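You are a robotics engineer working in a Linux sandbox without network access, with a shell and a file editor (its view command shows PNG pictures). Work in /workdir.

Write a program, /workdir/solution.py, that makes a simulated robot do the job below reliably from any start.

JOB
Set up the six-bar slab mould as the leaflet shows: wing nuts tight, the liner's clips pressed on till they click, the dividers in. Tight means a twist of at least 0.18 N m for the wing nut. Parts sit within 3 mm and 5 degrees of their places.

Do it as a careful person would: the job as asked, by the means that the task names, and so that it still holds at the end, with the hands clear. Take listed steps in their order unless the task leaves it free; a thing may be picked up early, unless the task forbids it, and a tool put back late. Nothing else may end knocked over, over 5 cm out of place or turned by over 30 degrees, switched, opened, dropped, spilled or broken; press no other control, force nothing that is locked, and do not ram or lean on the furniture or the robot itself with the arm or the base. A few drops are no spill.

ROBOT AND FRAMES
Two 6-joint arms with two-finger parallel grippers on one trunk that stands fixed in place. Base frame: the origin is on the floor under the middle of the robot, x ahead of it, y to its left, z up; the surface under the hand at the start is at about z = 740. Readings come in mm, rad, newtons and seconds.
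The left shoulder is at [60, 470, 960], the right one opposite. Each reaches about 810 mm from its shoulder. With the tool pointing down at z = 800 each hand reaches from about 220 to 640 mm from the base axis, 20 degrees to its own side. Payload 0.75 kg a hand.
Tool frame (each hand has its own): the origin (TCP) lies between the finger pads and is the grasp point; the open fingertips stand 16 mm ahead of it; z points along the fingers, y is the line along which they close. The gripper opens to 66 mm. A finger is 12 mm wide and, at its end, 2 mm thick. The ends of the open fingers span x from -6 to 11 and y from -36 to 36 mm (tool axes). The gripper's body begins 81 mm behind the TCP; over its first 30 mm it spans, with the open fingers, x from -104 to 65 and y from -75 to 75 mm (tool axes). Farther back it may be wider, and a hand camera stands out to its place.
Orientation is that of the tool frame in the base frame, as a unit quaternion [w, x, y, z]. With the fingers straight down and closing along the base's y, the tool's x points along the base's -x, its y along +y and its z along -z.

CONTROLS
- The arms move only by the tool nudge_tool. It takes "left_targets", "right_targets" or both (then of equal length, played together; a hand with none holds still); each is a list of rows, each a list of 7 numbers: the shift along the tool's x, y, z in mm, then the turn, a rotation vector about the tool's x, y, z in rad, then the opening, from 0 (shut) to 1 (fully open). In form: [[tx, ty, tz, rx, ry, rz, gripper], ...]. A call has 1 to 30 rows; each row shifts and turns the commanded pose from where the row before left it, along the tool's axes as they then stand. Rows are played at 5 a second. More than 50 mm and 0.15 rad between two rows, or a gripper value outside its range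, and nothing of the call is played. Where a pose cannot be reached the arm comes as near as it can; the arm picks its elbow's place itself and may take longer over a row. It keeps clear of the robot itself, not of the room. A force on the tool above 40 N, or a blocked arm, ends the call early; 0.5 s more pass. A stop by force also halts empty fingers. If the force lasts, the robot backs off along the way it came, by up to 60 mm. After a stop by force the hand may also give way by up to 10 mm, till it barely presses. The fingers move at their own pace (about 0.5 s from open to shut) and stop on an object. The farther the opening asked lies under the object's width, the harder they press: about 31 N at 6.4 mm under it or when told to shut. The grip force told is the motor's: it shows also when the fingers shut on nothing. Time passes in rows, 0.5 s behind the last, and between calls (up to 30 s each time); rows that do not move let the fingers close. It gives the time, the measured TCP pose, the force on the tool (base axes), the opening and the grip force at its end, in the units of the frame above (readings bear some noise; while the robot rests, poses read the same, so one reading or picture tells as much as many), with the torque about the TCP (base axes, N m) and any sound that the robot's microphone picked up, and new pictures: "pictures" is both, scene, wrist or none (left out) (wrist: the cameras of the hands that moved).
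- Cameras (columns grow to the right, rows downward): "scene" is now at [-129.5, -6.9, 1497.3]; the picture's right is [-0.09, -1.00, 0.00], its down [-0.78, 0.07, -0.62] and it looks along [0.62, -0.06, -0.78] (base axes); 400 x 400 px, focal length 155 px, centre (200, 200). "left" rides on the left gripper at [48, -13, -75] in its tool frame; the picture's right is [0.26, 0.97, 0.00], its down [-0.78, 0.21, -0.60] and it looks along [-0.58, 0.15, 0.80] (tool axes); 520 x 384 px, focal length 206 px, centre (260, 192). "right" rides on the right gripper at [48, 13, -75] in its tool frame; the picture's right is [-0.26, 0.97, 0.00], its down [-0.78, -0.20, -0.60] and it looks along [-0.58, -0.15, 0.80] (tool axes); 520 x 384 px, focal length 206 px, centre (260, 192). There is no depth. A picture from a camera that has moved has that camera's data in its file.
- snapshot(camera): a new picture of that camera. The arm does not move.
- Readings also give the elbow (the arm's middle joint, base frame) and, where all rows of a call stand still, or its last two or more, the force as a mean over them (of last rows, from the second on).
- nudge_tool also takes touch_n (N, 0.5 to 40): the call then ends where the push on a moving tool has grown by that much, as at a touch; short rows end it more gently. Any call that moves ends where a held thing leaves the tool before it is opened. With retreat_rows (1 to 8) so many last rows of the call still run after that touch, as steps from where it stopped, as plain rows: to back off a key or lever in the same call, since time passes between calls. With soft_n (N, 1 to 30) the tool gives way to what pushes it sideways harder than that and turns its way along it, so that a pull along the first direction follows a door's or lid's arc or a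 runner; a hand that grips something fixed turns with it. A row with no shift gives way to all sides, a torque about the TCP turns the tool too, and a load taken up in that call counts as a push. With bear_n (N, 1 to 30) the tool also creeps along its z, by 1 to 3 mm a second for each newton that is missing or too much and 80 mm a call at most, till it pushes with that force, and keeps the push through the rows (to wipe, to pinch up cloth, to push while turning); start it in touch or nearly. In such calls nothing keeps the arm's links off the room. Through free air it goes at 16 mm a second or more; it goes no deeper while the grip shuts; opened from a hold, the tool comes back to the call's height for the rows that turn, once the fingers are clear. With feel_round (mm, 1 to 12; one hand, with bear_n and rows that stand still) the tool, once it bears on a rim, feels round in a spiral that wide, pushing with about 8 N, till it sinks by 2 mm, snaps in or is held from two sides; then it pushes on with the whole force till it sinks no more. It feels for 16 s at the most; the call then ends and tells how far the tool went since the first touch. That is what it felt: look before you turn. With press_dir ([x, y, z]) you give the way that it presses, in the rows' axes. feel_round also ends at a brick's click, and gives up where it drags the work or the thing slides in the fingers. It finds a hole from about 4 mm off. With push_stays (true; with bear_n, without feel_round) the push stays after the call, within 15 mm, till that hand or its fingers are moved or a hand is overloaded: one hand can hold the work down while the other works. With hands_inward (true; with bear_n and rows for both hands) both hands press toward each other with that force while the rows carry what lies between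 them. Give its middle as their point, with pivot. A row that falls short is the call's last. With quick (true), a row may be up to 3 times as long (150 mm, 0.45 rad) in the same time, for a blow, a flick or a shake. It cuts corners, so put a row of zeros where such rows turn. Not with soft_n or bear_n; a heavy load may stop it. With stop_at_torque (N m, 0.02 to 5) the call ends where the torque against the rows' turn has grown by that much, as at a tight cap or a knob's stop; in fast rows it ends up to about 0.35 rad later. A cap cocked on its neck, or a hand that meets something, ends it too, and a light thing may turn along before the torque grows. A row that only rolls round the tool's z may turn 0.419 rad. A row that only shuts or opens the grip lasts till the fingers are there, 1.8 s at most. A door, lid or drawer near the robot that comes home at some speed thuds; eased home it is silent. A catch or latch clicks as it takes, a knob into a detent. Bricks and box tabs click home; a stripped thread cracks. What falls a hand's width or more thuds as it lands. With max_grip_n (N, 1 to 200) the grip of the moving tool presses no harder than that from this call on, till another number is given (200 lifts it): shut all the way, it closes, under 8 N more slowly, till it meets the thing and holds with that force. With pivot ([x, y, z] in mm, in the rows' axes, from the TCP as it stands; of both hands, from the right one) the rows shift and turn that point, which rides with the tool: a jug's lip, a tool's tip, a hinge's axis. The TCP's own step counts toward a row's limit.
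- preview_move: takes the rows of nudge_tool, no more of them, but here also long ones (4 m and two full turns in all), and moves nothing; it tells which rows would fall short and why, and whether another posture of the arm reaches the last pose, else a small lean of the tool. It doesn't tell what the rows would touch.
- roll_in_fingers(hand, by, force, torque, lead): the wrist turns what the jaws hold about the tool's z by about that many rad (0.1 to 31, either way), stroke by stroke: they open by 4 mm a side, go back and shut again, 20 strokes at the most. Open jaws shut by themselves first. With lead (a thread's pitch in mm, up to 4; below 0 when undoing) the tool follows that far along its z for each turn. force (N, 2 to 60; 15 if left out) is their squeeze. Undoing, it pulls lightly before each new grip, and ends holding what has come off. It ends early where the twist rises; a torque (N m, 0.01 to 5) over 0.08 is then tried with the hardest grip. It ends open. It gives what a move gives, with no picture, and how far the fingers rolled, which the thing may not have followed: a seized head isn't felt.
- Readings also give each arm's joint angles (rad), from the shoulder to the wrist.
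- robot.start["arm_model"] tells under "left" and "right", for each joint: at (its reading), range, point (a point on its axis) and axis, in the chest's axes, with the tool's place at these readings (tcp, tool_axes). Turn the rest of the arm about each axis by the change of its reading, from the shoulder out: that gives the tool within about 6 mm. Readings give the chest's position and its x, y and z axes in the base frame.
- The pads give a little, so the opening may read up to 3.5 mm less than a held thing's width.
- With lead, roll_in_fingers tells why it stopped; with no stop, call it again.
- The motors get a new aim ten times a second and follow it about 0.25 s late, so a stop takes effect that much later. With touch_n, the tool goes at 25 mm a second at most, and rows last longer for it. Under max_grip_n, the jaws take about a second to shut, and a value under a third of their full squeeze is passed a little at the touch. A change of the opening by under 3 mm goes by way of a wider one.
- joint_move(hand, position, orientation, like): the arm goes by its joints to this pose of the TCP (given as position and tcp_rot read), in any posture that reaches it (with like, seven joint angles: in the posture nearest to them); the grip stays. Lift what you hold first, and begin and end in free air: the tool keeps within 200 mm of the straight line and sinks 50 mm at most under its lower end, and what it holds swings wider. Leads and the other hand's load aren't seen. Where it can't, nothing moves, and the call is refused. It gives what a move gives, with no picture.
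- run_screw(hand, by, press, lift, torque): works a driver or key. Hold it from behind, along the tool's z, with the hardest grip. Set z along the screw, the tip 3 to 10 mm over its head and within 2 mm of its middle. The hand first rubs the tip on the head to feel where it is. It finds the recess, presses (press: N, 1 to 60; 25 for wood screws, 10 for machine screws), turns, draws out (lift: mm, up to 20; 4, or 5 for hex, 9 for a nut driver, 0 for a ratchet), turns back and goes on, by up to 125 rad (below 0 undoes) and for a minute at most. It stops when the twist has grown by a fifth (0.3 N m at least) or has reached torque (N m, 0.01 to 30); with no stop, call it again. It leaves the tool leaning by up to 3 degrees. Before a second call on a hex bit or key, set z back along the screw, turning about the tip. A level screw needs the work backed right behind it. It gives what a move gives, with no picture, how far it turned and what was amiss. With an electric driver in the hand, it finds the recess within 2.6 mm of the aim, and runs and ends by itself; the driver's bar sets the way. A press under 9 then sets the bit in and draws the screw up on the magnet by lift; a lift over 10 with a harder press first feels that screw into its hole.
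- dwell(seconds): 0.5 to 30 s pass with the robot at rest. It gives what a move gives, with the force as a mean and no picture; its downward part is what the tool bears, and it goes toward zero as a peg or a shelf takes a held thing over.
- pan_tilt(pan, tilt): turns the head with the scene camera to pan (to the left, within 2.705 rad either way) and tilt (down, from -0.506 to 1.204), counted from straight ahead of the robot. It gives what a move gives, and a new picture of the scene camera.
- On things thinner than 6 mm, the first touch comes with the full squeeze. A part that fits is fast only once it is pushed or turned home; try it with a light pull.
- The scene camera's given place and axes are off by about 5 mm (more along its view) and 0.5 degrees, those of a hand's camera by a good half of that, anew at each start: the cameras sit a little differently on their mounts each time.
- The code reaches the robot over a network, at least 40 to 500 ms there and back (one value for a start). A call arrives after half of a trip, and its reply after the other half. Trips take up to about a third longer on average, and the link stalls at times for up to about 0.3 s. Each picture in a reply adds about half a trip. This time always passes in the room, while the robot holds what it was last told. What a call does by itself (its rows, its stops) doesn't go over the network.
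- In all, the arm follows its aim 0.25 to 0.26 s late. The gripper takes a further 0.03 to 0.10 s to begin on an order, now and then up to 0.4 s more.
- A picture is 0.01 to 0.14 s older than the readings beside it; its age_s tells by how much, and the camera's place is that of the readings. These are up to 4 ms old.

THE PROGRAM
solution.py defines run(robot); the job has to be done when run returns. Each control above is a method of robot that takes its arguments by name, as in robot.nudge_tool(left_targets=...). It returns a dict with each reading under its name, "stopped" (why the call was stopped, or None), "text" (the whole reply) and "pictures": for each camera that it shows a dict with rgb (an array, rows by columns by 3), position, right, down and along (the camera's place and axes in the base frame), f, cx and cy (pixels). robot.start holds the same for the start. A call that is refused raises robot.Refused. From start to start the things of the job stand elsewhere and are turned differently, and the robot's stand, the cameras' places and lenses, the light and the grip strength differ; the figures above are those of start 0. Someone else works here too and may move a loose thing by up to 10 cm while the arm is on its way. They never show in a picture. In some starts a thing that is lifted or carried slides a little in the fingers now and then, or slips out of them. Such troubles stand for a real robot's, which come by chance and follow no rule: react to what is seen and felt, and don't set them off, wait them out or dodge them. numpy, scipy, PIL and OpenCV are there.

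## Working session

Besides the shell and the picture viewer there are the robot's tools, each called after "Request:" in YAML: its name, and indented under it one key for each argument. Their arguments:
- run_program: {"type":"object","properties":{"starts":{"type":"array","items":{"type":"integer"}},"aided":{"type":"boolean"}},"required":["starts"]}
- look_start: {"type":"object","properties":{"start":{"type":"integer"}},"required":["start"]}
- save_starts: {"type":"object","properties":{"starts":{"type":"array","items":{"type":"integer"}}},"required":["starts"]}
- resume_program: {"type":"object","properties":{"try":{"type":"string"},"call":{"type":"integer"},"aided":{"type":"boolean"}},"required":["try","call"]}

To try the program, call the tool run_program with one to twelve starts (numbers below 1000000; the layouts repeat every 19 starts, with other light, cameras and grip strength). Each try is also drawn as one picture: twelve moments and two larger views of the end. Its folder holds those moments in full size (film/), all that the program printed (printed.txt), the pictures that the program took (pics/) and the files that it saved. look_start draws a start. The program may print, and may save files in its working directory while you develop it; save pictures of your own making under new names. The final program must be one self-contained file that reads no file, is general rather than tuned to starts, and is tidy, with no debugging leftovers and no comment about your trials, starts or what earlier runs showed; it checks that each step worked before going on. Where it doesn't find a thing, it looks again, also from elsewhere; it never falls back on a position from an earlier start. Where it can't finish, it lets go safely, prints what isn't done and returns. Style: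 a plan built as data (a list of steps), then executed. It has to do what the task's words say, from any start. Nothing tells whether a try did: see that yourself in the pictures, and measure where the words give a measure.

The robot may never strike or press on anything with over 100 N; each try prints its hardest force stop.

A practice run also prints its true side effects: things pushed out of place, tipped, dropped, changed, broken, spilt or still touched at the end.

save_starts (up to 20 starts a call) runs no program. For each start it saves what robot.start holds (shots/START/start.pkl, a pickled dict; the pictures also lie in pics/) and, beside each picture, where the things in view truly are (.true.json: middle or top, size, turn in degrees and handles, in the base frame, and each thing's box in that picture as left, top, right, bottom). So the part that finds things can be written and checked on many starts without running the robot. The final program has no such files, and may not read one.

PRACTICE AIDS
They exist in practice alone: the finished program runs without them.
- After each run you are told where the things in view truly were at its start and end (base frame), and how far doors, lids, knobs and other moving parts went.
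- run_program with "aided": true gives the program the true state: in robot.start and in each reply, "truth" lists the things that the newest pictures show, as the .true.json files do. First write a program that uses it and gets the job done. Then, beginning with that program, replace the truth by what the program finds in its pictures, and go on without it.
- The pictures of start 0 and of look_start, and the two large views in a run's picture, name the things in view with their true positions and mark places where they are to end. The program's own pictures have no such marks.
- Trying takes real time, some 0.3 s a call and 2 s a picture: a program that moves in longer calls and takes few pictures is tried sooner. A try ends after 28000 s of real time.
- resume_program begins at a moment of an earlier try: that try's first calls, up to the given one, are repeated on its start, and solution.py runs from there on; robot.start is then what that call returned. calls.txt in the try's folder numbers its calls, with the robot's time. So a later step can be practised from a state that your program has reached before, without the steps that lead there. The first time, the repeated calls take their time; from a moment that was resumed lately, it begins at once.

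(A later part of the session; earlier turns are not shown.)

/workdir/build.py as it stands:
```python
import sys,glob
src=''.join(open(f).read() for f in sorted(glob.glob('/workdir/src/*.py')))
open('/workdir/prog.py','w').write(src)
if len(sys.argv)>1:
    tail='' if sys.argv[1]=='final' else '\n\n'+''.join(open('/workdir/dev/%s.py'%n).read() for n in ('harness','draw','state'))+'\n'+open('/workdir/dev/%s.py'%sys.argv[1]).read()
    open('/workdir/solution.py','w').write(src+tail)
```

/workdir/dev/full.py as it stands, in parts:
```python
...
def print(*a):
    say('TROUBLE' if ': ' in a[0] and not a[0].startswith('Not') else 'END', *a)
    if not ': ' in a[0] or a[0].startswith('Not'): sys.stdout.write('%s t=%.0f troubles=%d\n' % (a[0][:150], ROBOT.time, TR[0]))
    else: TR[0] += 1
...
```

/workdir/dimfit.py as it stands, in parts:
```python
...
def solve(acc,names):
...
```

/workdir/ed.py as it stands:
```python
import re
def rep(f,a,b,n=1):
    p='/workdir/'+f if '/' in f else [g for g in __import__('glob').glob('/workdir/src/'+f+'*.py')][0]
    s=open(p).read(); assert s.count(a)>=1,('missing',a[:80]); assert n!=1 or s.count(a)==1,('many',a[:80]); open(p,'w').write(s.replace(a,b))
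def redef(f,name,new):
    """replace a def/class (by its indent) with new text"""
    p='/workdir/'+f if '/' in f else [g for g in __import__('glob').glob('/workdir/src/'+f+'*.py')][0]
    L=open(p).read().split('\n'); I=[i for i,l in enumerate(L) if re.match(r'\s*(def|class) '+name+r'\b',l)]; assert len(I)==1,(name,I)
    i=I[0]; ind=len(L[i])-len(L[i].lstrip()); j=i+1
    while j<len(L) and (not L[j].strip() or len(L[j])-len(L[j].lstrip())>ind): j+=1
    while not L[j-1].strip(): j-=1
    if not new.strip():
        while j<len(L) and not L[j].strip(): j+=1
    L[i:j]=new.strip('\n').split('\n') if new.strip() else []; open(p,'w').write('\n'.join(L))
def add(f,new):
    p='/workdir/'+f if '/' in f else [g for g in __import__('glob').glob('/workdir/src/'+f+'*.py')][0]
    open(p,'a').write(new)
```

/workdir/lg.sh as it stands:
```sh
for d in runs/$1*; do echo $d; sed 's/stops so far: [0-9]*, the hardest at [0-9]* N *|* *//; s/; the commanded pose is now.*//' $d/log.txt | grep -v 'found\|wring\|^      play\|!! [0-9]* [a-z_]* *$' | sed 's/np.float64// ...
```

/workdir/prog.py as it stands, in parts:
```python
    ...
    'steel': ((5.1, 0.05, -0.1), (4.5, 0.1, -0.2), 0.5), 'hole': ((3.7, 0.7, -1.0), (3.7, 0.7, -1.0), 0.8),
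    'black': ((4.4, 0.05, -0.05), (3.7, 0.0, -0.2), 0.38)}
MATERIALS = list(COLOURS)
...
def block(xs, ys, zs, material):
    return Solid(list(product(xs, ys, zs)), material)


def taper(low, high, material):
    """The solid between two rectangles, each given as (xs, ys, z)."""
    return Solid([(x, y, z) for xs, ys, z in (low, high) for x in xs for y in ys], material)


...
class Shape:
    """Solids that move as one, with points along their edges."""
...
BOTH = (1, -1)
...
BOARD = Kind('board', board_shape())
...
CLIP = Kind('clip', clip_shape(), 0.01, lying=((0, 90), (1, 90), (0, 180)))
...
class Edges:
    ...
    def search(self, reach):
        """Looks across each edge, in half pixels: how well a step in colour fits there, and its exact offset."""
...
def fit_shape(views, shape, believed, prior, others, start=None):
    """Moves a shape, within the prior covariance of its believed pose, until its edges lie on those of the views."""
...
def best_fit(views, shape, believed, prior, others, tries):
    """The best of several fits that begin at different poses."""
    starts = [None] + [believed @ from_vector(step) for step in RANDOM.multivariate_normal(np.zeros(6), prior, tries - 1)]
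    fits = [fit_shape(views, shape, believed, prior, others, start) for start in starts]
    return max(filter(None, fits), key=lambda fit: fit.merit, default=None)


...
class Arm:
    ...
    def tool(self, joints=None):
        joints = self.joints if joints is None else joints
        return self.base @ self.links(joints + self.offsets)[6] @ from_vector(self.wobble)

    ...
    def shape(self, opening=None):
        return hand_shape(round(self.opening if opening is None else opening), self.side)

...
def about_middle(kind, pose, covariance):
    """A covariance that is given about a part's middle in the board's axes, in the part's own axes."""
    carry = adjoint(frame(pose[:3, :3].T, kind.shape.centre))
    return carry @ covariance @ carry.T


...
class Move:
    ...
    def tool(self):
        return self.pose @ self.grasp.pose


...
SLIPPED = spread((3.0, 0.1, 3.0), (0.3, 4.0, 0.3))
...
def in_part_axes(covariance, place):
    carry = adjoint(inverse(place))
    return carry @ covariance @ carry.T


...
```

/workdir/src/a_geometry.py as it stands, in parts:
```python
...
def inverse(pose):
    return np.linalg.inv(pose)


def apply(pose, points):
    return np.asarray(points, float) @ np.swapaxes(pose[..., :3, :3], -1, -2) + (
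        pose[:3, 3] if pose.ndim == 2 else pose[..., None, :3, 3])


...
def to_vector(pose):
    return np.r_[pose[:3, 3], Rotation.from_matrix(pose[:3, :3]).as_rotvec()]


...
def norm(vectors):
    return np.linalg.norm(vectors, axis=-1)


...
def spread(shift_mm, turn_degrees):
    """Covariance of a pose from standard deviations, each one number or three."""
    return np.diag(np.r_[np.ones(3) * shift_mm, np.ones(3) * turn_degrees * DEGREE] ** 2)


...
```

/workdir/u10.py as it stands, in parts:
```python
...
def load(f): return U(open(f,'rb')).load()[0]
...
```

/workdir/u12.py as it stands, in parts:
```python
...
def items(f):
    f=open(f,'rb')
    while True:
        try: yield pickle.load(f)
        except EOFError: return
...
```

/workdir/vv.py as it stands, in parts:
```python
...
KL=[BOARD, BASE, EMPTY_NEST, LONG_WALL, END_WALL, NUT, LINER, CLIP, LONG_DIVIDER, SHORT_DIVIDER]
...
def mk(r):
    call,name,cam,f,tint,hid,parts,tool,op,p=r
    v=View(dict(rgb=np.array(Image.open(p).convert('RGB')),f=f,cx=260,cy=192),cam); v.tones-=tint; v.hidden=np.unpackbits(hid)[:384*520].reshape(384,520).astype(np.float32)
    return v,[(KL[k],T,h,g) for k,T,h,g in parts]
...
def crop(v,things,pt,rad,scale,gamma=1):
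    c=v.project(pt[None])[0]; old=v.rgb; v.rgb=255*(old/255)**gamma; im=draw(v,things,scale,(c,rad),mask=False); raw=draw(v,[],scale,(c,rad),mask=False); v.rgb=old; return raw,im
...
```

View /workdir/v/p.png

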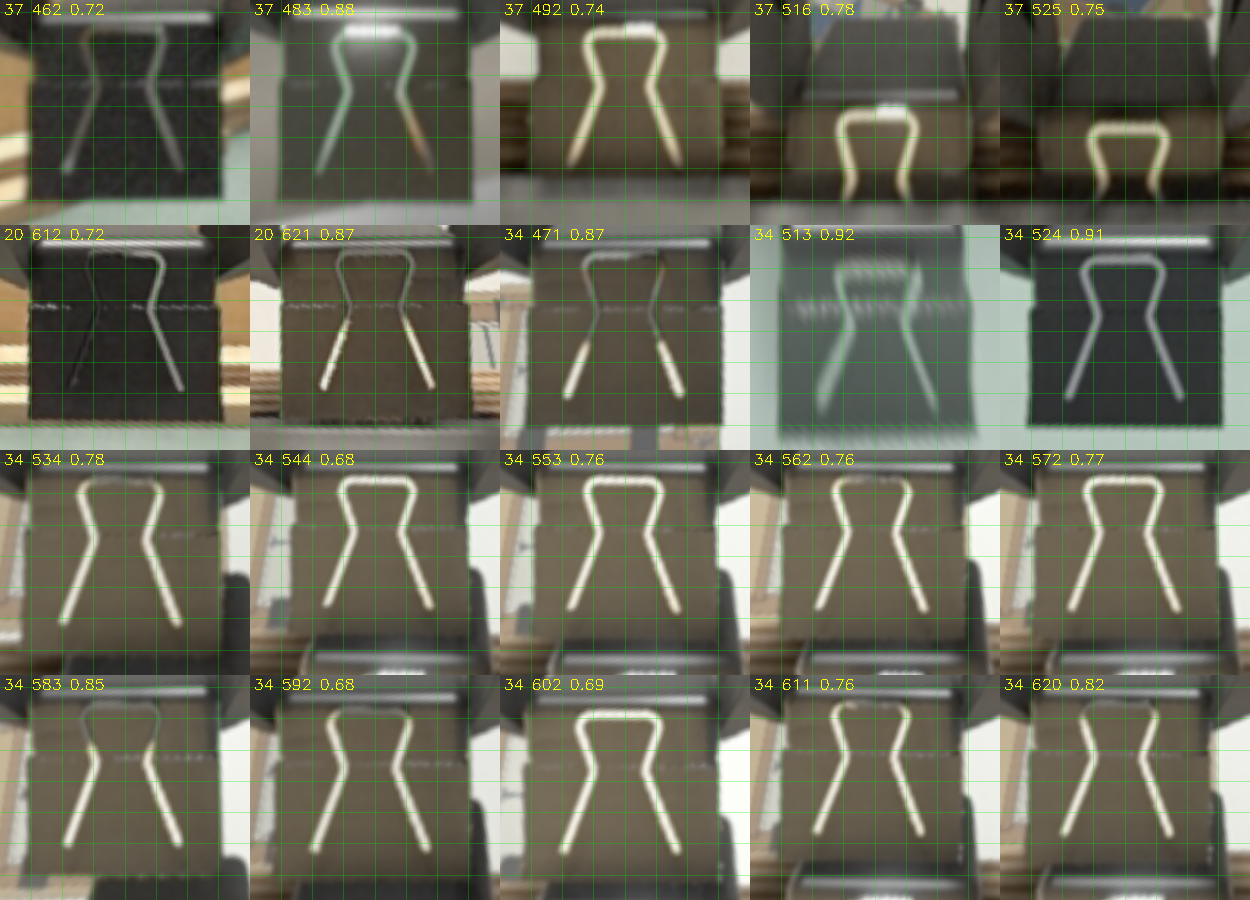

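```bash
cd /workdir && export OMP_NUM_THREADS=1; cp -r src src_042; python3 - <<'E'
from ed import *
rep('b_',"""    'black': ((4.4""","""    'wire': ((5.0, 0.05, -0.15), (5.0, 0.05, -0.15), 0.6), 'black': ((4.4""")
E
python3 build.py; sed -n 1,14p dimfit.py; cat > z8.py <<'E'
from vv import *
from dimfit import Edges2
P0=dict(bx=15.3,by=13.5,b0=17.6,b1=28.6,hy=13.8,ky=14.0,kz=5.,ty=15.5,fx=8.8,fz=4.6,nx=4.2,nz=17.3,sx=6.3,sz=25.5,tz=26.6,wy=14.6,wr=.75)
def shape_of(p):
    g=type('o',(),p)
    S=[block((-g.bx,g.bx),(-g.by,g.by),(g.b0,g.b1),'black')]
    for s in BOTH:
        hip,knee,toe=(((-16,16),(s*(o-1.4),s*o),z) for o,z in((g.hy,g.b0),(g.ky,g.kz),(g.ty,0)))
        S+=[taper(knee,hip,'black'),taper(toe,knee,'black')]
        ys=(s*(g.wy-.3),s*(g.wy+.1))
        for k in BOTH:
            st=[((k*x-g.wr,k*x+g.wr),ys,z) for x,z in((g.fx,g.fz),(g.nx,g.nz),(g.sx,g.sz))]
            S+=[taper(st[0],st[1],'wire'),taper(st[1],st[2],'wire')]
        S+=[block((-g.sx+1,g.sx-1),ys,(g.tz-g.wr,g.tz+g.wr),'wire')]
    return Shape(S)
if __name__=='__main__':
    D=[]
    for run in ('042_start37','041_start20','041_start34','042_start22','038_start9'):
        last=-99
        for r in pickle.load(open('/tmp/R_%s.pkl'%run,'rb')):
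            near=[(T,h) for k,T,h,g in r[6] if KL[k] is CLIP and norm(apply(T,CLIP.shape.centre)-r[2][:3,3])<135]
            if near and r[0]>last+1:
                v,parts=mk(r); last=r[0]
                for T,h in near: D.append([v,T,[(BOARD.shape,np.eye(4))]+[(k.shape,U) for k,U,_,_ in parts[1:] if U is not T and not h],bool(h),run[-2:],r[0]])
    print(len(D)); p=dict(P0); sh=shape_of(p)
    for d in D:
        f=best_fit([d[0]],sh,d[1],about_middle(CLIP,d[1],spread(2,3)),d[2],4); d.append(f.share if f and f.count>60 else 0)
        if f: d[1]=f.pose
    D=[d for d in D if d[-1]>.62]; print(len(D),sum(d[3] for d in D))
    for it in range(5):
        sh=shape_of(p); tree=cKDTree(sh.dots); dd=[]
        for k in p:
            s2=shape_of({**p,k:p[k]+1e-5}); dd.append((s2.dots-sh.dots)/1e-5)
        dd=np.array(dd); n=len(p); H=np.eye(n)*3.; g=3.*(np.array(list(P0.values()))-list(p.values())); sh_=[]
        for d in D:
            f=fit_shape([d[0]],sh,d[1],about_middle(CLIP,d[1],spread(1,1.5)),d[2])
            if not f: continue
            d[1]=f.pose; sh_.append(f.share); e=Edges2(d[0],sh,f.pose,d[2])
            sc,off,hid=e.search(4); near=sc*np.exp(-.5*(off/1.5)**2); k=near.argmax(1); i=np.arange(len(k)); w=near[i,k]; r=off[i,k]; w=(w>.25)/(1+(r/.7)**2)
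            B=np.einsum('pij,ij->ip',dd[:,tree.query(e.dots)[1]],e.jacobian[:,:3]); A=e.jacobian
            Aw=A*w[:,None]; M=np.linalg.inv(A.T@Aw+np.diag([.1]*3+[50]*3)); S=Aw.T@B
            H+=B.T@(B*w[:,None])-S.T@M@S; g+=B.T@(w*r)-S.T@M@(Aw.T@r)
        x=np.linalg.solve(H,g); p={k:p[k]+1.3*dx for k,dx in zip(p,x)}
        print('%.3f'%np.mean(sh_),' '.join('%s=%.2f'%t for t in p.items()))
    print(np.sqrt(np.diag(np.linalg.inv(H)))); pickle.dump(p,open('/tmp/clip.pkl','wb'))
E
timeout 550 python3 z8.py
```

```text
from dv import *
import inspect
src=open('prog.py').read(); a=src.index('class Edges'); b=src.index('@dataclass\nclass Fit')
exec(src[a:b].replace('class Edges','class Edges2').replace("self.jacobian = ","self.dots = shape.dots[keep]; self.depth = points[:, 2]; self.jacobian = "))
def accumulate(view,shape,pose,others,params,acc,prior=spread(1.5,0.5)):
    f=fit_shape([view],shape,pose,prior,others)
    if f is None or f.count<30 or f.share<0.45: return
    e=Edges2(view,shape,f.pose,others)
    if not e.count: return
    sc,off,hid=e.search(4); near=sc*np.exp(-.5*(off/1.5)**2); k=near.argmax(1); i=np.arange(len(k)); w=near[i,k]; r=off[i,k]; ok=w>0.25
    P=[(e.jacobian[:,:3]*fn(e.dots)).sum(1) for fn in params.values()]
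    a,b=(lookup(view.light,(e.pixels+s*2.5*e.across)[None])[0].mean(1) for s in (1,-1))
    P.append((b-a)/(a+b)); P.append((b>0.85)*1.0-(a>0.85))
    J=np.c_[e.jacobian,np.array(P).T][ok]; r=r[ok]
376
123 59
0.729 bx=15.32 by=13.58 b0=17.56 b1=28.53 hy=13.87 ky=14.02 kz=5.17 ty=15.47 fx=9.00 fz=4.52 nx=4.16 nz=17.22 sx=6.40 sz=25.55 tz=26.66 wy=14.74 wr=0.59
0.736 bx=15.33 by=13.63 b0=17.56 b1=28.53 hy=13.90 ky=14.03 kz=5.40 ty=15.45 fx=9.05 fz=4.55 nx=4.13 nz=17.32 sx=6.48 sz=25.64 tz=26.73 wy=14.85 wr=0.53
0.735 bx=15.34 by=13.67 b0=17.57 b1=28.55 hy=13.90 ky=14.04 kz=5.46 ty=15.41 fx=9.04 fz=4.64 nx=4.12 nz=17.44 sx=6.53 sz=25.69 tz=26.80 wy=14.92 wr=0.51
0.736 bx=15.35 by=13.70 b0=17.56 b1=28.56 hy=13.91 ky=14.06 kz=5.31 ty=15.42 fx=9.02 fz=4.71 nx=4.11 nz=17.48 sx=6.55 sz=25.74 tz=26.85 wy=14.98 wr=0.49
0.736 bx=15.37 by=13.71 b0=17.55 b1=28.55 hy=13.92 ky=14.08 kz=5.32 ty=15.43 fx=9.02 fz=4.74 nx=4.10 nz=17.50 sx=6.57 sz=25.76 tz=26.87 wy=15.04 wr=0.49
[0.02 0.02 0.04 0.05 0.03 0.04 0.17 0.03 0.04 0.08 0.02 0.07 0.03 0.08 0.05 0.02 0.01]
```

```bash
cd /workdir && export OMP_NUM_THREADS=1; cat > z9.py <<'E'
from z8 import *
p=pickle.load(open('/tmp/clip.pkl','rb')); p.update(wy=15.1,wr=.55); sh=shape_of(p); ims=[]
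for run,lo,hi in(('041_start34',513,560),('042_start37',483,510),('042_start37',560,575),('042_start37',618,640)):
    R=[r for r in pickle.load(open('/tmp/R_%s.pkl'%run,'rb')) if lo<=r[0]<=hi]; place=None
    for r in R:
        held=[T for k,T,h,g in r[6] if h==r[1] and KL[k] is CLIP]
        if not held: continue
        v,parts=mk(r); T=held[0]; tool=r[7]
        if place is None: place=inverse(tool)@T
        others=[(k.shape,U) for k,U,_,_ in parts if U is not T]
        out='%s %d logged %s'%(run[-2:],r[0],(to_vector(inverse(place)@inverse(tool)@T)*[1,1,1,57,57,57]).round(1)[1:4])
        for s in (CLIP.shape,sh):
            f=best_fit([v],s,tool@place,in_part_axes(SLIPPED+spread(.5,.5),place),others,4)
            out+=' | %.2f %3d %s'%(f.share,f.count,(to_vector(inverse(tool@place)@f.pose)*[1,1,1,57,57,57]).round(1)[1:4])
        print(out)
        ims.append(crop(v,[(sh,f.pose)],apply(T,CLIP.shape.centre),50,2.6,.6)[1])
ims=ims[::max(len(ims)//15,1)][:15]
cv2.imwrite('v/p.png',np.vstack([np.hstack(ims[i:i+5]) for i in range(0,len(ims)-4,5)]))
E
python3 z9.py
```

```text
34 513 logged [ 0.  0. -0.] | 0.94 118 [-0.2 -0.6  0.5] | 0.84 256 [-0.2 -1.4  0.4]
34 524 logged [12.3  3.3  0.8] | 0.80 136 [ 6.9 -1.5 10.4] | 0.49 267 [ 6.6 -0.2  2.5]
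34 525 logged [12.3  3.3  0.8] | 0.36 148 [12.4  4.7 13.5] | 0.29 228 [-6.5  2.1  1.8]
34 526 logged [14.1  5.2  0.9] | 0.35 143 [9.1 2.4 5.9] | 0.36 229 [-6.2  2.5  1.9]
34 527 logged [14.1  5.2  0.9] | 0.36 144 [9.7 3.  6.6] | 0.28 269 [9.7 1.8 8.2]
34 528 logged [14.1  5.2  0.9] | 0.34 144 [9.9 3.2 7. ] | 0.35 247 [-7.8  1.3  0.5]
34 530 logged [15.6  7.1  1.3] | 0.43 147 [13.5  7.   9.7] | 0.45 239 [-14.7   3.9  -8.1]
34 532 logged [15.   6.   1.3] | 0.44 120 [-5.7  3.   2.5] | 0.46 234 [-14.6   4.1  -8.1]
34 534 logged [12.6  2.6  1.1] | 0.46 151 [13.4  6.2 10.9] | 0.46 235 [-13.9   5.6  -8.3]
34 536 logged [12.6  2.8  1. ] | 0.49 147 [12.8  5.7  9.7] | 0.32 231 [-7.   4.5 -0.5]
34 538 logged [12.7  2.9  0.9] | 0.51 146 [12.4  5.   9.8] | 0.44 233 [-14.2   5.9  -9.2]
34 541 logged [16.9  9.  -0.7] | 0.48 144 [11.7  3.2 14.5] | 0.39 235 [-14.2   5.1  -8. ]
34 544 logged [17.6  9.7 -0.5] | 0.51 146 [12.2  3.5 14.5] | 0.42 244 [-7.8  4.2 -1.2]
34 546 logged [17.4  9.3 -0.8] | 0.46 145 [11.9  3.1 14.4] | 0.38 239 [-8.5  5.8 -3.8]
34 548 logged [16.8  8.5 -0.9] | 0.44 145 [11.3  2.3 14.1] | 0.35 236 [-12.8   3.1  -3.8]
34 550 logged [16.5  8.1 -1.1] | 0.43 144 [11.   2.2 12.8] | 0.43 236 [-16.3   1.   -7.7]
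34 553 logged [16.4  7.9 -0.9] | 0.44 112 [-8.9  4.9 -4.1] | 0.41 228 [-6.1  4.9  0.8]
34 556 logged [14.8  5.6 -0.8] | 0.47 147 [11.8  2.9 14.2] | 0.43 242 [-6.1  6.4 -0.4]
34 558 logged [17.2  9.1 -0.8] | 0.47 148 [11.7  2.7 14.1] | 0.44 243 [-15.8   1.4  -7.3]
34 560 logged [16.9  8.7  1.7] | 0.49 146 [11.1  3.7  8.1] | 0.39 237 [-14.4   4.   -7.4]
37 483 logged [0. 0. 0.] | 0.89 119 [-0.  0.  0.] | 0.91 253 [ 0.1 -0.4 -1. ]
37 485 logged [-1.   0.2 -0.2] | 0.56 119 [-1.4  0.4 -0.2] | 0.57 257 [ 0.5 -0.8 -0.5]
37 486 logged [-1.   0.2 -0.2] | 0.62 123 [-7.1  3.  -2.4] | 0.45 261 [-1.4 -0.1 -1.4]
37 487 logged [-4.8  1.9 -1.6] | 0.66 124 [-4.8  1.9 -1.6] | 0.47 253 [ 0.6 -0.9 -0.4]
37 488 logged [-4.5  1.7 -1.5] | 0.57 120 [-3.8  1.4 -1.2] | 0.47 257 [ 0.1 -0.7 -0.7]
37 490 logged [-3.1  1.1 -1. ] | 0.52  83 [-1.4  0.2 -0.4] | 0.48 228 [ 1.6 -1.4 -0.2]
37 492 logged [-3.1  1.1 -1. ] | 0.47  85 [-2.1  0.6 -0.7] | 0.44 228 [ 1.2 -1.2 -0.4]
37 494 logged [-6.4  2.7 -5.6] | 0.65 119 [-6.3  2.6 -5.6] | 0.43 259 [-4.3  1.1 -2.9]
37 496 logged [-3.5  1.2 -1.5] | 0.72 120 [-3.4  1.2 -1.4] | 0.54 256 [-3.2  0.6 -2.7]
37 498 logged [-8.   3.3 -3. ] | 0.64 124 [-8.   3.3 -3. ] | 0.49 259 [-0.1 -0.8 -1.4]
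37 501 logged [-8.   3.3 -3. ] | 0.55  94 [-1.9  0.4 -0.8] | 0.49 218 [-0.  -0.7 -1.1]
37 504 logged [-8.   3.3 -3. ] | 0.48  68 [-0.7 -0.4 -0.8] | 0.50 203 [ 0.6 -1.2 -1.2]
37 506 logged [-4.4  9.2 -2.3] | 0.47  75 [-1.2 -0.1 -1. ] | 0.50 211 [ 0.5 -1.2 -1.2]
37 508 logged [-4.5  9.2 -2.4] | 0.46  76 [-1.8  0.3 -0.9] | 0.49 214 [-0.1 -0.7 -1.1]
37 510 logged [-4.5  9.2 -2.4] | 0.49  79 [-1.7  0.3 -0.8] | 0.51 222 [-0.1 -0.7 -1.1]
37 560 logged [-0.  0. -0.] | 0.74  89 [-1.2  0.7 -2.6] | 0.68 185 [-1.6 -0.7 -3.4]
37 561 logged [0. 0. 0.] | 0.59  90 [-2.6 -3.3 -7.8] | 0.55 190 [-2.5 -0.1 -5.1]
37 562 logged [-0.4  0.7 -0.4] | 0.73  94 [2.3 1.6 5.3] | 0.72 192 [ 2.8 -0.8  7.1]
37 564 logged [-2.4 -3.2 -6.9] | 0.75  97 [ 3.1 -4.3 10.1] | 0.73 158 [-1.9  0.  -3.3]
37 566 logged [-2.8 -4.  -7.3] | 0.69  61 [-1.   1.1 -0.8] | 0.74 184 [-2.6 -0.4 -4. ]
37 568 logged [-2.3 -0.7 -3.4] | 0.83  93 [ 2.7 -4.8  9.6] | 0.75 183 [-2.4 -0.9 -3.9]
37 570 logged [-2.3 -0.2 -3.3] | 0.84  89 [-2.7 -3.9 -7. ] | 0.79 190 [ 2.5 -2.   6.7]
37 573 logged [-2.1  0.8 -3.1] | 0.63  61 [-1.   1.3 -0.9] | 0.65 190 [ 2.2 -0.4  5.6]
37 618 logged [0. 0. 0.] | 0.76 184 [-0.1 -0.   0. ] | 0.75 228 [ 0.2 -0.  -0.2]
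37 620 logged [-0.   0.   0.1] | 0.69 190 [-0.1 -0.   0.2] | 0.70 228 [ 0.2  0.1 -0.5]
37 621 logged [-0.   0.   0.1] | 0.73 186 [ 0.   0.1 -0. ] | 0.75 226 [ 0.3  1.  -0.2]
37 622 logged [-0.   0.   0.1] | 0.73 185 [ 0.   0.2 -0.1] | 0.75 225 [ 0.3  1.2 -0.3]
37 623 logged [-0.   0.   0.1] | 0.73 188 [-0.  -0.   0.1] | 0.77 228 [ 0.2  0.  -0.3]
37 625 logged [-0.   0.1  0.2] | 0.65 186 [-0.1  0.   0.3] | 0.68 229 [ 0.2  0.1 -0.1]
37 627 logged [-0.1 -0.   0.2] | 0.68 188 [-0.1 -0.1  0.4] | 0.71 230 [ 0.2  0.2 -0.4]
37 629 logged [-0.1 -0.1  0.2] | 0.75 186 [ 0.  -0.  -0.1] | 0.73 228 [ 0.1 -0.  -0.5]
37 631 logged [-0.1 -0.1  0.2] | 0.73 186 [-0.  -0.  -0.2] | 0.73 228 [ 0.1 -0.1 -0.5]
37 633 logged [-0.1 -0.2  0.1] | 0.76 186 [ 0.  -0.1 -0.2] | 0.75 225 [ 0.3  0.8 -0.2]
37 636 logged [-0.1 -0.   0.2] | 0.70 185 [-0.1 -0.   0.4] | 0.76 227 [ 0.2  0.2 -0.4]
37 639 logged [-0.1 -0.1  0.3] | 0.70 187 [-0.2 -0.2  0.5] | 0.77 227 [ 0.2  0.1 -0.4]
```

View /workdir/v/p.png

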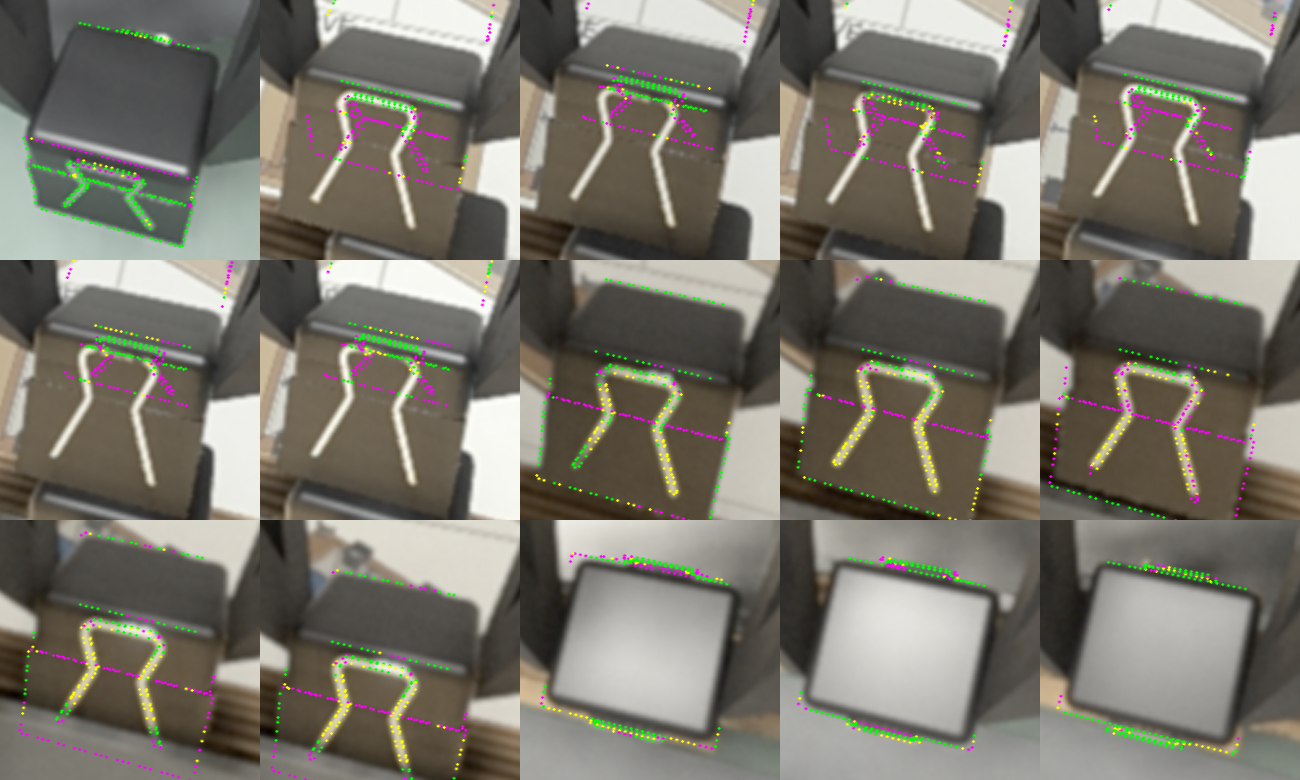

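```bash
cd /workdir && sh lg.sh 042_start37 zzz 130 | awk '/STEP tighten the near right/{f=1} f{print; n++} n>75{exit}' | sed 's/  */ /g'
```

```text
STEP tighten the near right wing nut [225 574s cpu 114]
 [225 574s] fork right 0.0
 [226 576s] nut 83.1 127 [ 0.2 -0.6 5.8] 10.3 (([ -35., -128., 91.]), 10.0, 0)
 [228 581s] stroke 6.0 [-2. -1. 0.6] [0. 0. 0. 0. 0. 0.]
 [229 583s] roll -8.3 False 112.8 [ 0.1 -2.3 0.3]
 [230 587s] stroke 5.5 [-1.4 -2. -1.3] [ 1.06 2.56 -4.32 0.51 1.9 -0. ]
 [231 590s] roll -13.1 False 112.0 [ 0.3 -3.8 -1. ]
 [232 594s] stroke 5.0 [-3.6 1. -0.2] [ 2.65 3.62 -7.94 1. 3.14 -0. ]
 [233 596s] roll -13.3 False 112.0 [ 1.2 -4. 0.5]
 [234 601s] stroke 4.5 [-3.4 1.3 -0.8] [ 4.5 5.58 -10.43 0.33 4.6 -0. ]
 [235 604s] roll -9.1 False 112.3 [ 1.3 -5. -1.6]
 [236 608s] stroke 4.0 [-1.4 3.6 -1.2] [ 5.96 6.29 -14.06 0.61 7.54 -0. ]
 [237 610s] roll -12.3 False 112.1 [ 1.3 -6.3 -2.5]
 [238 614s] stroke 3.5 [-1.8 3.5 0.8] [ 7.52 5.01 -14.31 0.93 5.65 -0. ]
 [239 617s] roll -10.2 False 112.3 [ 2.2 -7. -1.5]
 [240 621s] stroke 3.0 [-3.4 5. 4.4] [ 8.96 5.15 -14.73 2.02 4.86 -0. ]
 [241 624s] roll -11.8 False 112.2 [ 3.5 -8.7 1. ]
 [242 628s] stroke 2.5 [-4. 5.6 4.4] [ 11.61 7.78 -15. 2.29 4.46 -0. ]
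 [243 631s] roll -13.2 False 112.4 [ 5.1 -7.4 4.1]
 [244 636s] stroke 2.0 [-6.7 5. -2.6] [ 13.8 10.17 -13.56 0.95 3.58 -0. ]
 [245 638s] roll -9.0 False 112.5 [ 4.4 -7.2 2.1]
 [246 642s] stroke 1.5 [-5.2 6.5 4.4] [ 13.77 10.2 -12.96 2.47 3.43 -0. ]
 [247 645s] roll -14.8 False 112.2 [-4.3 8.7 6.8]
TROUBLE tighten the near right wing nut: the fingers have strayed from the wing nut
STEP tighten the near right wing nut [249 648s cpu 114]
 [249 648s] fork right 0.0
 [250 651s] nut 79.2 141 [-1. -1.2 4.5] 85.6 (([ -35., -128., 87.]), -95.0, 0)
 [252 655s] stroke 1.5 [-1.3 0.5 -2.5] [0. 0. 0. 0. 0. 0.]
 [253 657s] roll -9.9 False 112.3 [-1. -1.1 -3. ]
 [254 661s] stroke 1.0 [-1.1 -1.1 -0. ] [ 0.5 -0.05 -4.19 -1.14 3.15 -0. ]
 [255 666s] roll -12.3 False 112.7 [-1. -2.1 -0.8]
 [256 670s] stroke 0.5 [-2.6 0. 0.5] [ 1.59 2.63 -8.57 -2.42 4.91 -0. ]
 [257 675s] roll -9.1 False 112.5 [-0.3 -3. 1.1]
 [258 679s] stroke 0.0 [-1.2 1. -2. ] [ 2.69 6.13 -12.07 -2.1 5.99 -0. ]
 !! 259 nudge_tool stopped in row 18 (right hand): the torque grew by the amount asked
 [259 683s] roll -1.4 True 81.0 [ 0.3 -3.8 -1.5]
 [264 690s] nut 77.2 140 [-1. 0.2 1.1] -1.1 (([ -35., -128., 86.]), -2.0, 0)
STEP start the far left wing nut [264 690s cpu 115]
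 [266 698s] inspect (74.2, ([ 84., 443., -2.]), (-171.0), (86.0)) (([ 84., 442., -3.]), -172.0, 90)
 [270 708s] took wing nut [ 88. -14.] left w 34 33.3 False lean 18.6 [ 1.1 -0.4 0.5]
 [278 729s] inspect (84.8, ([-125., 209., 9.]), (-81.0), (1.0)) (([-125., 209., 9.]), -82.0, 0)
 [282 739s] took wing nut [0. 0.] left w 12.6 11.9 True lean 20.4 [-1.7 -1.9 0.7]
 [283 740s] approach left early 0.0 lean 19.6 cost 0.1
 [287 750s] align [ 2.2 0.7 -0.2] [2.3 0.8 0.3] 0
 [290 756s] pull 1.4 91.1
STEP tighten the far left wing nut [294 760s cpu 124]
 [294 760s] fork left 14.0
 [295 762s] nut 86.7 119 [-0.5 0.5 7. ] -30.7 (([113., 129., 91.]), -30.0, 0)
 [297 766s] stroke 6.0 [ 0.2 1.2 -0.6] [0. 0. 0. 0. 0. 0.]
 [298 767s] roll -8.4 False -112.2 [-1.7 -1.1 -0.2]
 [299 771s] stroke 5.5 [ 1.3 -0.1 3.4] [-1.4 0.42 -0.87 0.9 -0.51 0. ]
 [300 775s] roll -3.8 False -112.9 [-1. -1.7 2.4]
 [301 779s] stroke 5.0 [ 3.5 1.9 -3.6] [-2.72 2.44 -1.73 2.72 0.04 0. ]
 [302 782s] roll -5.6 False -112.3 [-0. -1.2 -2.6]
 [303 786s] stroke 4.5 [ 2. 1.4 -1.4] [-3.11 -1.17 0.6 4.45 0.73 0. ]
 [304 789s] roll -11.6 False -112.9 [ 2.3 3. -0.5]
 [305 793s] stroke 4.0 [ 2.2 2.7 -1.4] [-0.33 -2.48 3.24 5.66 -1.15 0. ]
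 [306 796s] roll -7.1 False -112.2 [0.5 0.4 0.2]
 [307 800s] stroke 3.5 [ 2.6 -1. -1.6] [-0.36 -2.41 4.1 5.26 -2.28 0. ]
 [308 803s] roll -7.3 False -112.8 [ 0.4 -1.9 -3.5]
 [309 807s] stroke 3.0 [0.8 1.8 0.5] [-1.63 -4.9 4.34 4.97 1.1 0. ]
 [310 810s] roll -9.1 False -112.4 [ 0.5 0. -0.9]
 [311 814s] stroke 2.5 [ 2.4 1.2 -2. ] [-1.28 -3.6 2.63 4.68 1.91 0. ]
 [312 817s] roll -15.8 False -112.8 [ -9.7 -10.2 -7.8]
TROUBLE tighten the far left wing nut: the fingers have strayed from the wing nut
STEP tighten the far left wing nut [315 821s cpu 125]
 [315 821s] fork left 14.0
 [316 824s] nut 70.9 161 [0.5 0.2 4.2] 55.3 (([115., 128., 88.]), 56.0, 0)
 [318 829s] stroke 2.5 [ 2. 2.1 -1.1] [0. 0. 0. 0. 0. 0.]
 [319 831s] roll -8.4 False -112.3 [-0.5 -1.6 -1.8]
 [320 835s] stroke 2.0 [0.6 2.3 1.9] [-1.25 -2.62 2.78 0.64 -1.02 0. ]
 [321 839s] roll -11.4 False -112.5 [-2. -4.8 4.2]
 [322 843s] stroke 1.5 [ 2.5 3. -0. ] [-4.04 -0.56 5.12 0.29 -3.74 0. ]
 [323 846s] roll -4.2 False -112.9 [ 2.2 -0.6 1.1]
 [324 850s] stroke 1.0 [ 1.6 1.9 -2.8] [-2.55 -2.07 7.51 2.01 -2.17 0. ]
 [325 855s] roll -7.3 False -112.8 [ 1.4 0.5 -0.8]
```

```bash
cd /workdir && sh lg.sh 042_start37 zzz 130 | awk '/STEP tighten the far right/{f=1} f{print; n++} n>62{exit}' | sed 's/  */ /g'; sh lg.sh 042_start22 zzz 130 | awk '/STEP tighten the near left/{f=1} f{print; n++} n>30{exit}' | sed 's/  */ /g'
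```

```text
STEP tighten the far right wing nut [381 992s cpu 142]
 [381 992s] fork right 20.0
 [382 995s] nut 77.3 129 [ 0.8 -0.7 5.4] -171.9 (([ 114., -128., 92.]), -171.0, 0)
 [384 998s] stroke 6.0 [-0.1 0.6 5.5] [0. 0. 0. 0. 0. 0.]
 [385 1000s] roll -9.4 False 112.9 [ 2.1 -3.5 2.7]
 [386 1004s] stroke 5.5 [-1.4 1.5 2.1] [ 2.1 1.97 -0.33 1.32 -1.19 -0. ]
 [387 1007s] roll -15.7 False 112.2 [ 5.3 -7.5 7.6]
TROUBLE tighten the far right wing nut: the fingers have strayed from the wing nut
STEP tighten the far right wing nut [389 1010s cpu 142]
 [389 1010s] fork right 20.0
 [390 1013s] nut 71.9 142 [ 0.1 -1. 6.8] -43.3 (([ 115., -127., 91.]), -45.0, 0)
 [392 1017s] stroke 5.5 [-1.1 -0.2 2.1] [0. 0. 0. 0. 0. 0.]
 [393 1020s] roll -11.2 False 112.4 [ 1.6 -4.7 2.9]
 [394 1024s] stroke 5.0 [ 0.2 1.5 -1.4] [ 2.6 1.75 0.91 1.49 -4.83 -0. ]
 [395 1028s] roll -8.9 False 112.6 [ 1.3 -3. -3.1]
 [396 1032s] stroke 4.5 [-0.5 2.1 4. ] [ 3.71 -1.5 1.93 0.25 -4.32 -0. ]
 [397 1034s] roll -20.1 False 112.0 [ 2.6 -6.5 0.2]
 [398 1038s] stroke 4.0 [-1. 4.9 8.2] [ 6.13 -1.13 2.65 1.3 -7.37 -0. ]
TROUBLE tighten the far right wing nut: the fingers do not get round the wing nut
STEP tighten the far right wing nut [400 1041s cpu 143]
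 [400 1041s] fork right 20.0
 [401 1044s] nut 67.9 148 [ 0.7 -0.6 4.3] -42.1 (([ 115., -127., 89.]), 137.0, 0)
 [403 1049s] stroke 4.0 [ 0.7 -0.4 2. ] [0. 0. 0. 0. 0. 0.]
 !! 404 nudge_tool stopped in row 7 (right hand): the held thing left the tool
 [404 1051s] roll 2.8 False -7.1 [ 2.6 -0.9 2.6]
 [406 1054s] roll -9.5 False 112.2 [-0.8 -2.6 -0. ]
 [407 1058s] stroke 3.5 [-0.6 1.2 2. ] [ 0.69 1.49 -2.19 1.36 -2.71 -0. ]
 [408 1060s] roll -13.7 False 112.2 [ 0.9 -4.8 2.1]
 [409 1065s] stroke 3.0 [-0.6 1.5 0.3] [ 3.51 2.27 -0.44 -0.23 -7.63 -0. ]
 !! 410 nudge_tool stopped in row 6 (right hand): the held thing left the tool
 [410 1067s] roll 2.8 False -23.2 [ 1.5 -3.3 1.1]
 [412 1070s] roll -20.6 False 112.6 [ 2.7 -6.5 1. ]
 [413 1074s] stroke 2.5 [-2.4 3.4 3.3] [ 5.81 0.57 3.47 2.03 -11.61 -0. ]
 [414 1077s] roll -4.1 False 112.7 [ 7. -8.5 8.1]
TROUBLE tighten the far right wing nut: the fingers have strayed from the wing nut
STEP tighten the far right wing nut [416 1080s cpu 143]
 [416 1080s] fork right 20.0
 [417 1083s] nut 76.1 131 [-0.5 -1.2 3.7] -22.7 (([ 115., -127., 87.]), 157.0, 0)
 [419 1087s] stroke 2.5 [-0.8 0.3 4.3] [0. 0. 0. 0. 0. 0.]
 [420 1088s] roll -7.4 False 112.1 [ 1.4 -3.7 1.2]
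 [421 1092s] stroke 2.0 [-0.1 2.1 1.9] [ 1.98 1.5 -1.1 1.49 -1.44 -0. ]
 [422 1095s] roll -13.7 False 111.8 [ 1.1 -3.4 -0.4]
 [423 1099s] stroke 1.5 [-0.6 1.7 2.1] [ 3.2 1.45 -1.98 1.23 -1.67 -0. ]
 [424 1102s] roll -13.5 False 112.0 [ 4.5 -7.6 5.1]
 [425 1106s] stroke 1.0 [-1.8 3.9 -2.2] [ 7.17 3.91 -0.44 1.63 -4.57 -0. ]
 [426 1112s] roll -12.1 False 112.4 [ 8.6 -8.9 7.3]
TROUBLE tighten the far right wing nut: the fingers have strayed from the wing nut
STEP tighten the far right wing nut [428 1114s cpu 144]
 [428 1114s] fork right 20.0
 [429 1117s] nut 71.7 130 [-0.5 -1.3 2.3] -28.7 (([ 115., -127., 86.]), -28.0, 0)
 [431 1121s] stroke 1.0 [-0.5 -0.1 4.1] [0. 0. 0. 0. 0. 0.]
 [432 1123s] roll -6.0 False 112.4 [-0. -2.7 1.4]
 [433 1127s] stroke 0.5 [-0.1 1.5 4.4] [ 1.19 1.41 -0.31 0.65 -3.54 -0. ]
 !! 434 nudge_tool stopped in row 20 (right hand): the torque grew by the amount asked
 [434 1132s] roll -5.9 True 98.3 [ 3.9 -5.9 5.5]
 [439 1140s] nut 70.8 120 [-0.4 -0.7 1.1] -21.9 (([ 115., -127., 86.]), 158.0, 0)
STEP put in the liner [439 1140s cpu 145]
 [443 1149s] took liner [0. 0.] right w 4 3.6 True lean 30.1 [-0.1 0.7 0.2]
 [444 1150s] approach right early 20.0 lean 30.3 cost 0.9
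 [447 1160s] jump right liner 70.2 110 81.7 179 [ 2.38 -0.58 0.33 -0.01 0. 0. ]
 [448 1162s] align [-1.4 -0.9 -2.3] [1.7 1.1 2.7] 0
 [450 1164s] depth [[-0.4 -2.4 52. ] [-1.6 -2.4 53.5]] 0
 [451 1167s] down [[ 0.3 -1.7 21.1] [-1. -1.7 22. ]]
STEP tighten the near left wing nut [176 473s cpu 90]
 [176 473s] fork left 4.0
 [177 475s] nut 93.3 128 [-0.4 -0. 6.6] 133.9 (([-35., 128., 92.]), -46.0, 0)
 [179 479s] stroke 6.0 [-0.5 -0.1 -2.8] [0. 0. 0. 0. 0. 0.]
 [180 481s] roll -7.6 False -112.9 [-1.1 -1.6 -3.3]
 [181 485s] stroke 5.5 [ 0.2 -0.5 -0.3] [-1.22 -1.72 -1.19 -0.32 3.14 0. ]
 [182 488s] roll -7.4 False -112.3 [-2.9 -2.5 1.3]
 [183 492s] stroke 5.0 [ 0.3 2. -0.5] [-3.21 -0.76 0.57 -0.71 -0.94 0. ]
 [184 495s] roll -11.6 False -112.9 [-2.6 -1.7 -0. ]
 [185 500s] stroke 4.5 [ 1.4 -0.7 -1. ] [-3.92 0.39 -1.27 -0.67 -0.6 0. ]
 [186 503s] roll -6.4 False -112.9 [-2.8 -1.5 -3.8]
 [187 507s] stroke 4.0 [2. 0.2 0.1] [-4.84 -0.74 -4.04 0.92 2.26 0. ]
 [188 510s] roll -10.7 False -112.6 [-3.2 -1.8 -1.8]
 [189 514s] stroke 3.5 [1.9 0.7 0.1] [-5.46 -0.51 -4.64 1. 1.73 0. ]
 [190 518s] roll -11.2 False -112.4 [-4. -3. -1.4]
 [191 522s] stroke 3.0 [ 2.7 1.6 -0.2] [-6.84 0.53 -6.36 1.1 2.99 0. ]
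 [192 525s] roll -9.7 False -112.2 [-3.6 -3.1 -1. ]
 [193 529s] stroke 2.5 [ 2.6 2.4 -0.1] [-7.12 1.16 -6.82 -0.17 3.82 0. ]
 [194 532s] roll -9.2 False -112.7 [-1.9 -1.4 -0.8]
 [195 537s] stroke 2.0 [ 2.3 1.2 -0.1] [-6.42 1.48 -6.69 1.55 4.13 0. ]
 [196 540s] roll -6.4 False -112.7 [-2.5 -1.5 -2. ]
 [197 544s] stroke 1.5 [ 1.9 0.8 -0.5] [-6.23 0.92 -6.85 2.29 4.31 0. ]
 [198 547s] roll -8.6 False -112.1 [-4.1 -2.5 -1.8]
 [199 551s] stroke 1.0 [1.6 3.1 0.1] [-7.08 0.94 -7.3 1.9 3.64 0. ]
 [200 556s] roll -8.3 False -112.0 [-5. -4. 0.5]
 [201 560s] stroke 0.5 [ 3.5 3.1 -1.4] [-8.47 2.96 -8.38 0.79 3.66 0. ]
 [202 565s] roll -9.7 False -112.4 [-5.1 -3.5 -0.9]
 [203 569s] stroke 0.0 [ 4. 2.6 -1.3] [-8.65 2.75 -8.07 -1.25 2.52 0. ]
 !! 204 nudge_tool stopped in row 16 (left hand): the held thing left the tool
 [204 573s] roll 1.3 False -55.7 [-3.6 -3.9 -1.5]
 !! 206 nudge_tool stopped in row 4 (left hand): the torque grew by the amount asked
```

```bash
cd /workdir && for d in runs/03[1-9]* runs/04*; do grep -B3 -A4 'slipped\|turned in' $d/log.txt | grep -v 'STEP\|stroke\|roll ' | sed 's/np.float64//g; s/array//g; s/stops so far.*//; s/; the commanded.*//' | cut -c1-150 | sed "s/^/${d:5:3}.${d:14} /"; done | grep -v 'inspect\|jump\|found\|--$' | head -90
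```

```text
032.2   [180 426s] take miss [ 1.4 0.6 -27. ] [-0. 0.3 -0.2]
032.2   [181 428s] in [-1.5 -0.4 0.4] [0. 0. 0.1]
032.2   [182 430s] width 3.5
032.2 TROUBLE the liner slipped out of the fingers
032.2    !! 184 nudge_tool stopped in row 1 (right hand): the held thing left the tool
032.2       play 184 left 2 e [  0. -21. 119.  -0. -97.   2.] w 21.8 [ 0.1  -0.34  1.64 -0.    1.45  0.01]
032.2 Traceback (most recent call last):
032.2   File "solution.py", line 1752, in steps
032.2     try: return op(s, arm, path, *a, **k)
032.2                 ~~^^^^^^^^^^^^^^^^^^^^^^^
032.2   File "solution.py", line 889, in play
032.2     raise Trouble('the %s slipped out of the fingers' % part.kind.name)
032.2 <run_path>.Trouble: the liner slipped out of the fingers
032.2 
032.2 During handling of the above exception, another exception occurred:
032.2 
032.2 Traceback (most recent call last):
035.2   [30 105s] took long wall left w 18 17.6 True lean 45.0 [-1.7 0.8 -0.5]
035.2   [31 106s] approach left early 0.0 lean 44.7 cost 1.5
035.2    !! 34 joint_move heard: thud
035.2 TROUBLE put on the far long wall: the long wall slipped out of the fingers
035.2    !! 35 joint_move stopped (left hand): the held thing left the tool
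035.2   [40 122s] took long wall left w 18 17.6 True lean 0.6 [-0.1 0.1 1. ]
035.2   [49 143s] took long wall right w 62 61.6 True lean 90.0 [-1.3 -0.2 0.4]
038.15   [33 110s] align [-0.4 -0. -0.1] [0.7 0.1 0.4] 0
038.15   [36 113s] depth [[ 1.3 -0.8 66.7] [ 1. -0.8 66.7]] 0
038.15    !! 37 nudge_tool stopped in row 10 (left hand): the held thing left the tool
038.15 TROUBLE put on the far long wall: the long wall slipped out of the fingers
038.9   [204 517s] took wing nut left w 12.6 11.5 True lean 40.2 [0.9 0.8 0.9]
038.9   [205 518s] approach left early 0.0 lean 40.2 cost 0.2
038.9 TROUBLE start the near right wing nut: the wing nut slipped out of the fingers
038.9   [216 559s] took wing nut left w 12.6 11.7 True lean 42.1 [ 1.4 -1.3 0.9]
039.18   [102 354s] took wing nut left w 12.3 9.1 False lean 18.6 [ 0.9 1.1 -0. ]
039.18    !! 103 nudge_tool stopped in row 4 (left hand): the held thing left the tool
039.18 TROUBLE the wing nut slipped out of the fingers
039.18 ROUND [107 365s] [2, 1, 93, 93]
039.18    avoid 34
039.18   [113 387s] took wing nut left w 12.3 9.5 False lean 19.3 [1.1 0.1 0.8]
039.18    !! 114 nudge_tool stopped in row 4 (left hand): the held thing left the tool
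039.18       play 114 left 3 e [  0.  30.   8.   5. -52. -21.] w 0.0
039.18 TROUBLE the wing nut slipped out of the fingers
039.18 ROUND [118 398s] [2, 1, 93, 93]
039.18    avoid 34
039.18   [139 455s] took wing nut left w 12.3 9.9 False lean 18.3 [0.4 0.3 0.2]
039.18    !! 140 nudge_tool stopped in row 4 (left hand): the held thing left the tool
039.18       play 140 left 3 e [  0.  40.  -4.   3. -36. -10.] w 0.0
039.18 TROUBLE the wing nut slipped out of the fingers
039.18 ROUND [147 487s] [2, 1, 93]
039.18    avoid 34
039.18 TROUBLE the wing nut is not where it was
039.18   [158 548s] took wing nut left w 12.3 9.1 False lean 25.2 [-1.7 -2.6 -0.5]
039.18    !! 159 nudge_tool stopped in row 4 (left hand): the held thing left the tool
039.18       play 159 left 3 e [  -0.  103.    3.  128.  -70. -149.] w 0.0 [-0.1   0.11  2.55  0.78  0.63  0.27]
039.18 TROUBLE the wing nut slipped out of the fingers
039.18 ROUND [163 560s] [1, 1, 92]
039.18    avoid 12.3
039.18   [169 583s] took wing nut left w 12.3 9.3 False lean 27.1 [ 0.4 -1.3 -0.8]
039.18    !! 170 nudge_tool stopped in row 4 (left hand): the held thing left the tool
039.18       play 170 left 3 e [   0.  102.    3.  117.  -69. -136.] w 0.0 [-0.13  0.14  2.53  0.78  0.68  0.13]
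039.18 TROUBLE the wing nut slipped out of the fingers
039.18 ROUND [174 595s] [1, 1, 95]
039.18    avoid 12.3
039.18   [180 619s] took wing nut left w 12.3 9.7 False lean 26.4 [-0.5 -1.6 -0.7]
039.18    !! 181 nudge_tool stopped in row 4 (left hand): the held thing left the tool
039.18       play 181 left 3 e [  -1.  107.    6.  129.  -81. -161.] w 0.0 [-0.12  0.14  2.52  0.75  0.68  0.17]
039.18 TROUBLE the wing nut slipped out of the fingers
039.18 ROUND [185 630s] [1, 1, 98]
039.18    avoid 12.3
039.9   [117 328s] took wing nut left w 12.3 9.8 False lean 26.9 [-3.7 -1.2 1.1]
039.9    !! 118 nudge_tool stopped in row 4 (left hand): the held thing left the tool
039.9       play 118 left 3 e [   3.  113.    1. -300. -121.  302.] w 0.0 [ 0.55  0.08  2.65  0.5  -0.09 -0.38]
039.9 TROUBLE the wing nut slipped out of the fingers
039.9 ROUND [125 343s] [0, 1, 4, 117]
039.9    avoid 12.3
039.9   [239 650s] took wing nut left w 12.3 9.4 False lean 15.5 [1.5 1.7 0.4]
039.9    !! 240 nudge_tool stopped in row 4 (left hand): the held thing left the tool
039.9       play 240 left 3 e [  2.  89.   5. -46. -98.   0.] w 0.0 [ 0.61  0.14  2.42 -0.07  0.29 -3.03]
039.9 TROUBLE the wing nut slipped out of the fingers
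040.10   [38 124s] took wing nut [90. 16.] left w 34 32.9 False lean 20.8 [ 1.4 -0.1 -0.7]
040.10 TROUBLE the wing nut slipped out of the fingers
040.10 ROUND [43 141s] [0, 3, 2, 2]
040.10    rolled 0
040.10    rolled 0
040.10   [85 246s] took wing nut [ 1. -0.] left w 35 33.1 False lean 8.7 [ 0.7 -1.3 -2. ]
040.10 TROUBLE the wing nut slipped out of the fingers
040.10    !! 101 nudge_tool heard: thud
041.20   [85 192s] took end wall [ 1. -0.] left w 12 11.8 True lean 15.1 [-0.4 -1.1 -0.2]
041.20   [96 217s] took end wall [ 0. -0.] right w 12 11.8 True lean 14.7 [-0.2 -0.8 1.3]
041.20 TROUBLE put in the right end wall: the end wall slipped out of the fingers
041.20   [104 237s] took end wall [ 0. -0.] right w 12 11.8 True lean 14.5 [ 0. 0.1 -0.6]grep: runs/037_start15/log.txt: No such file or directory
```

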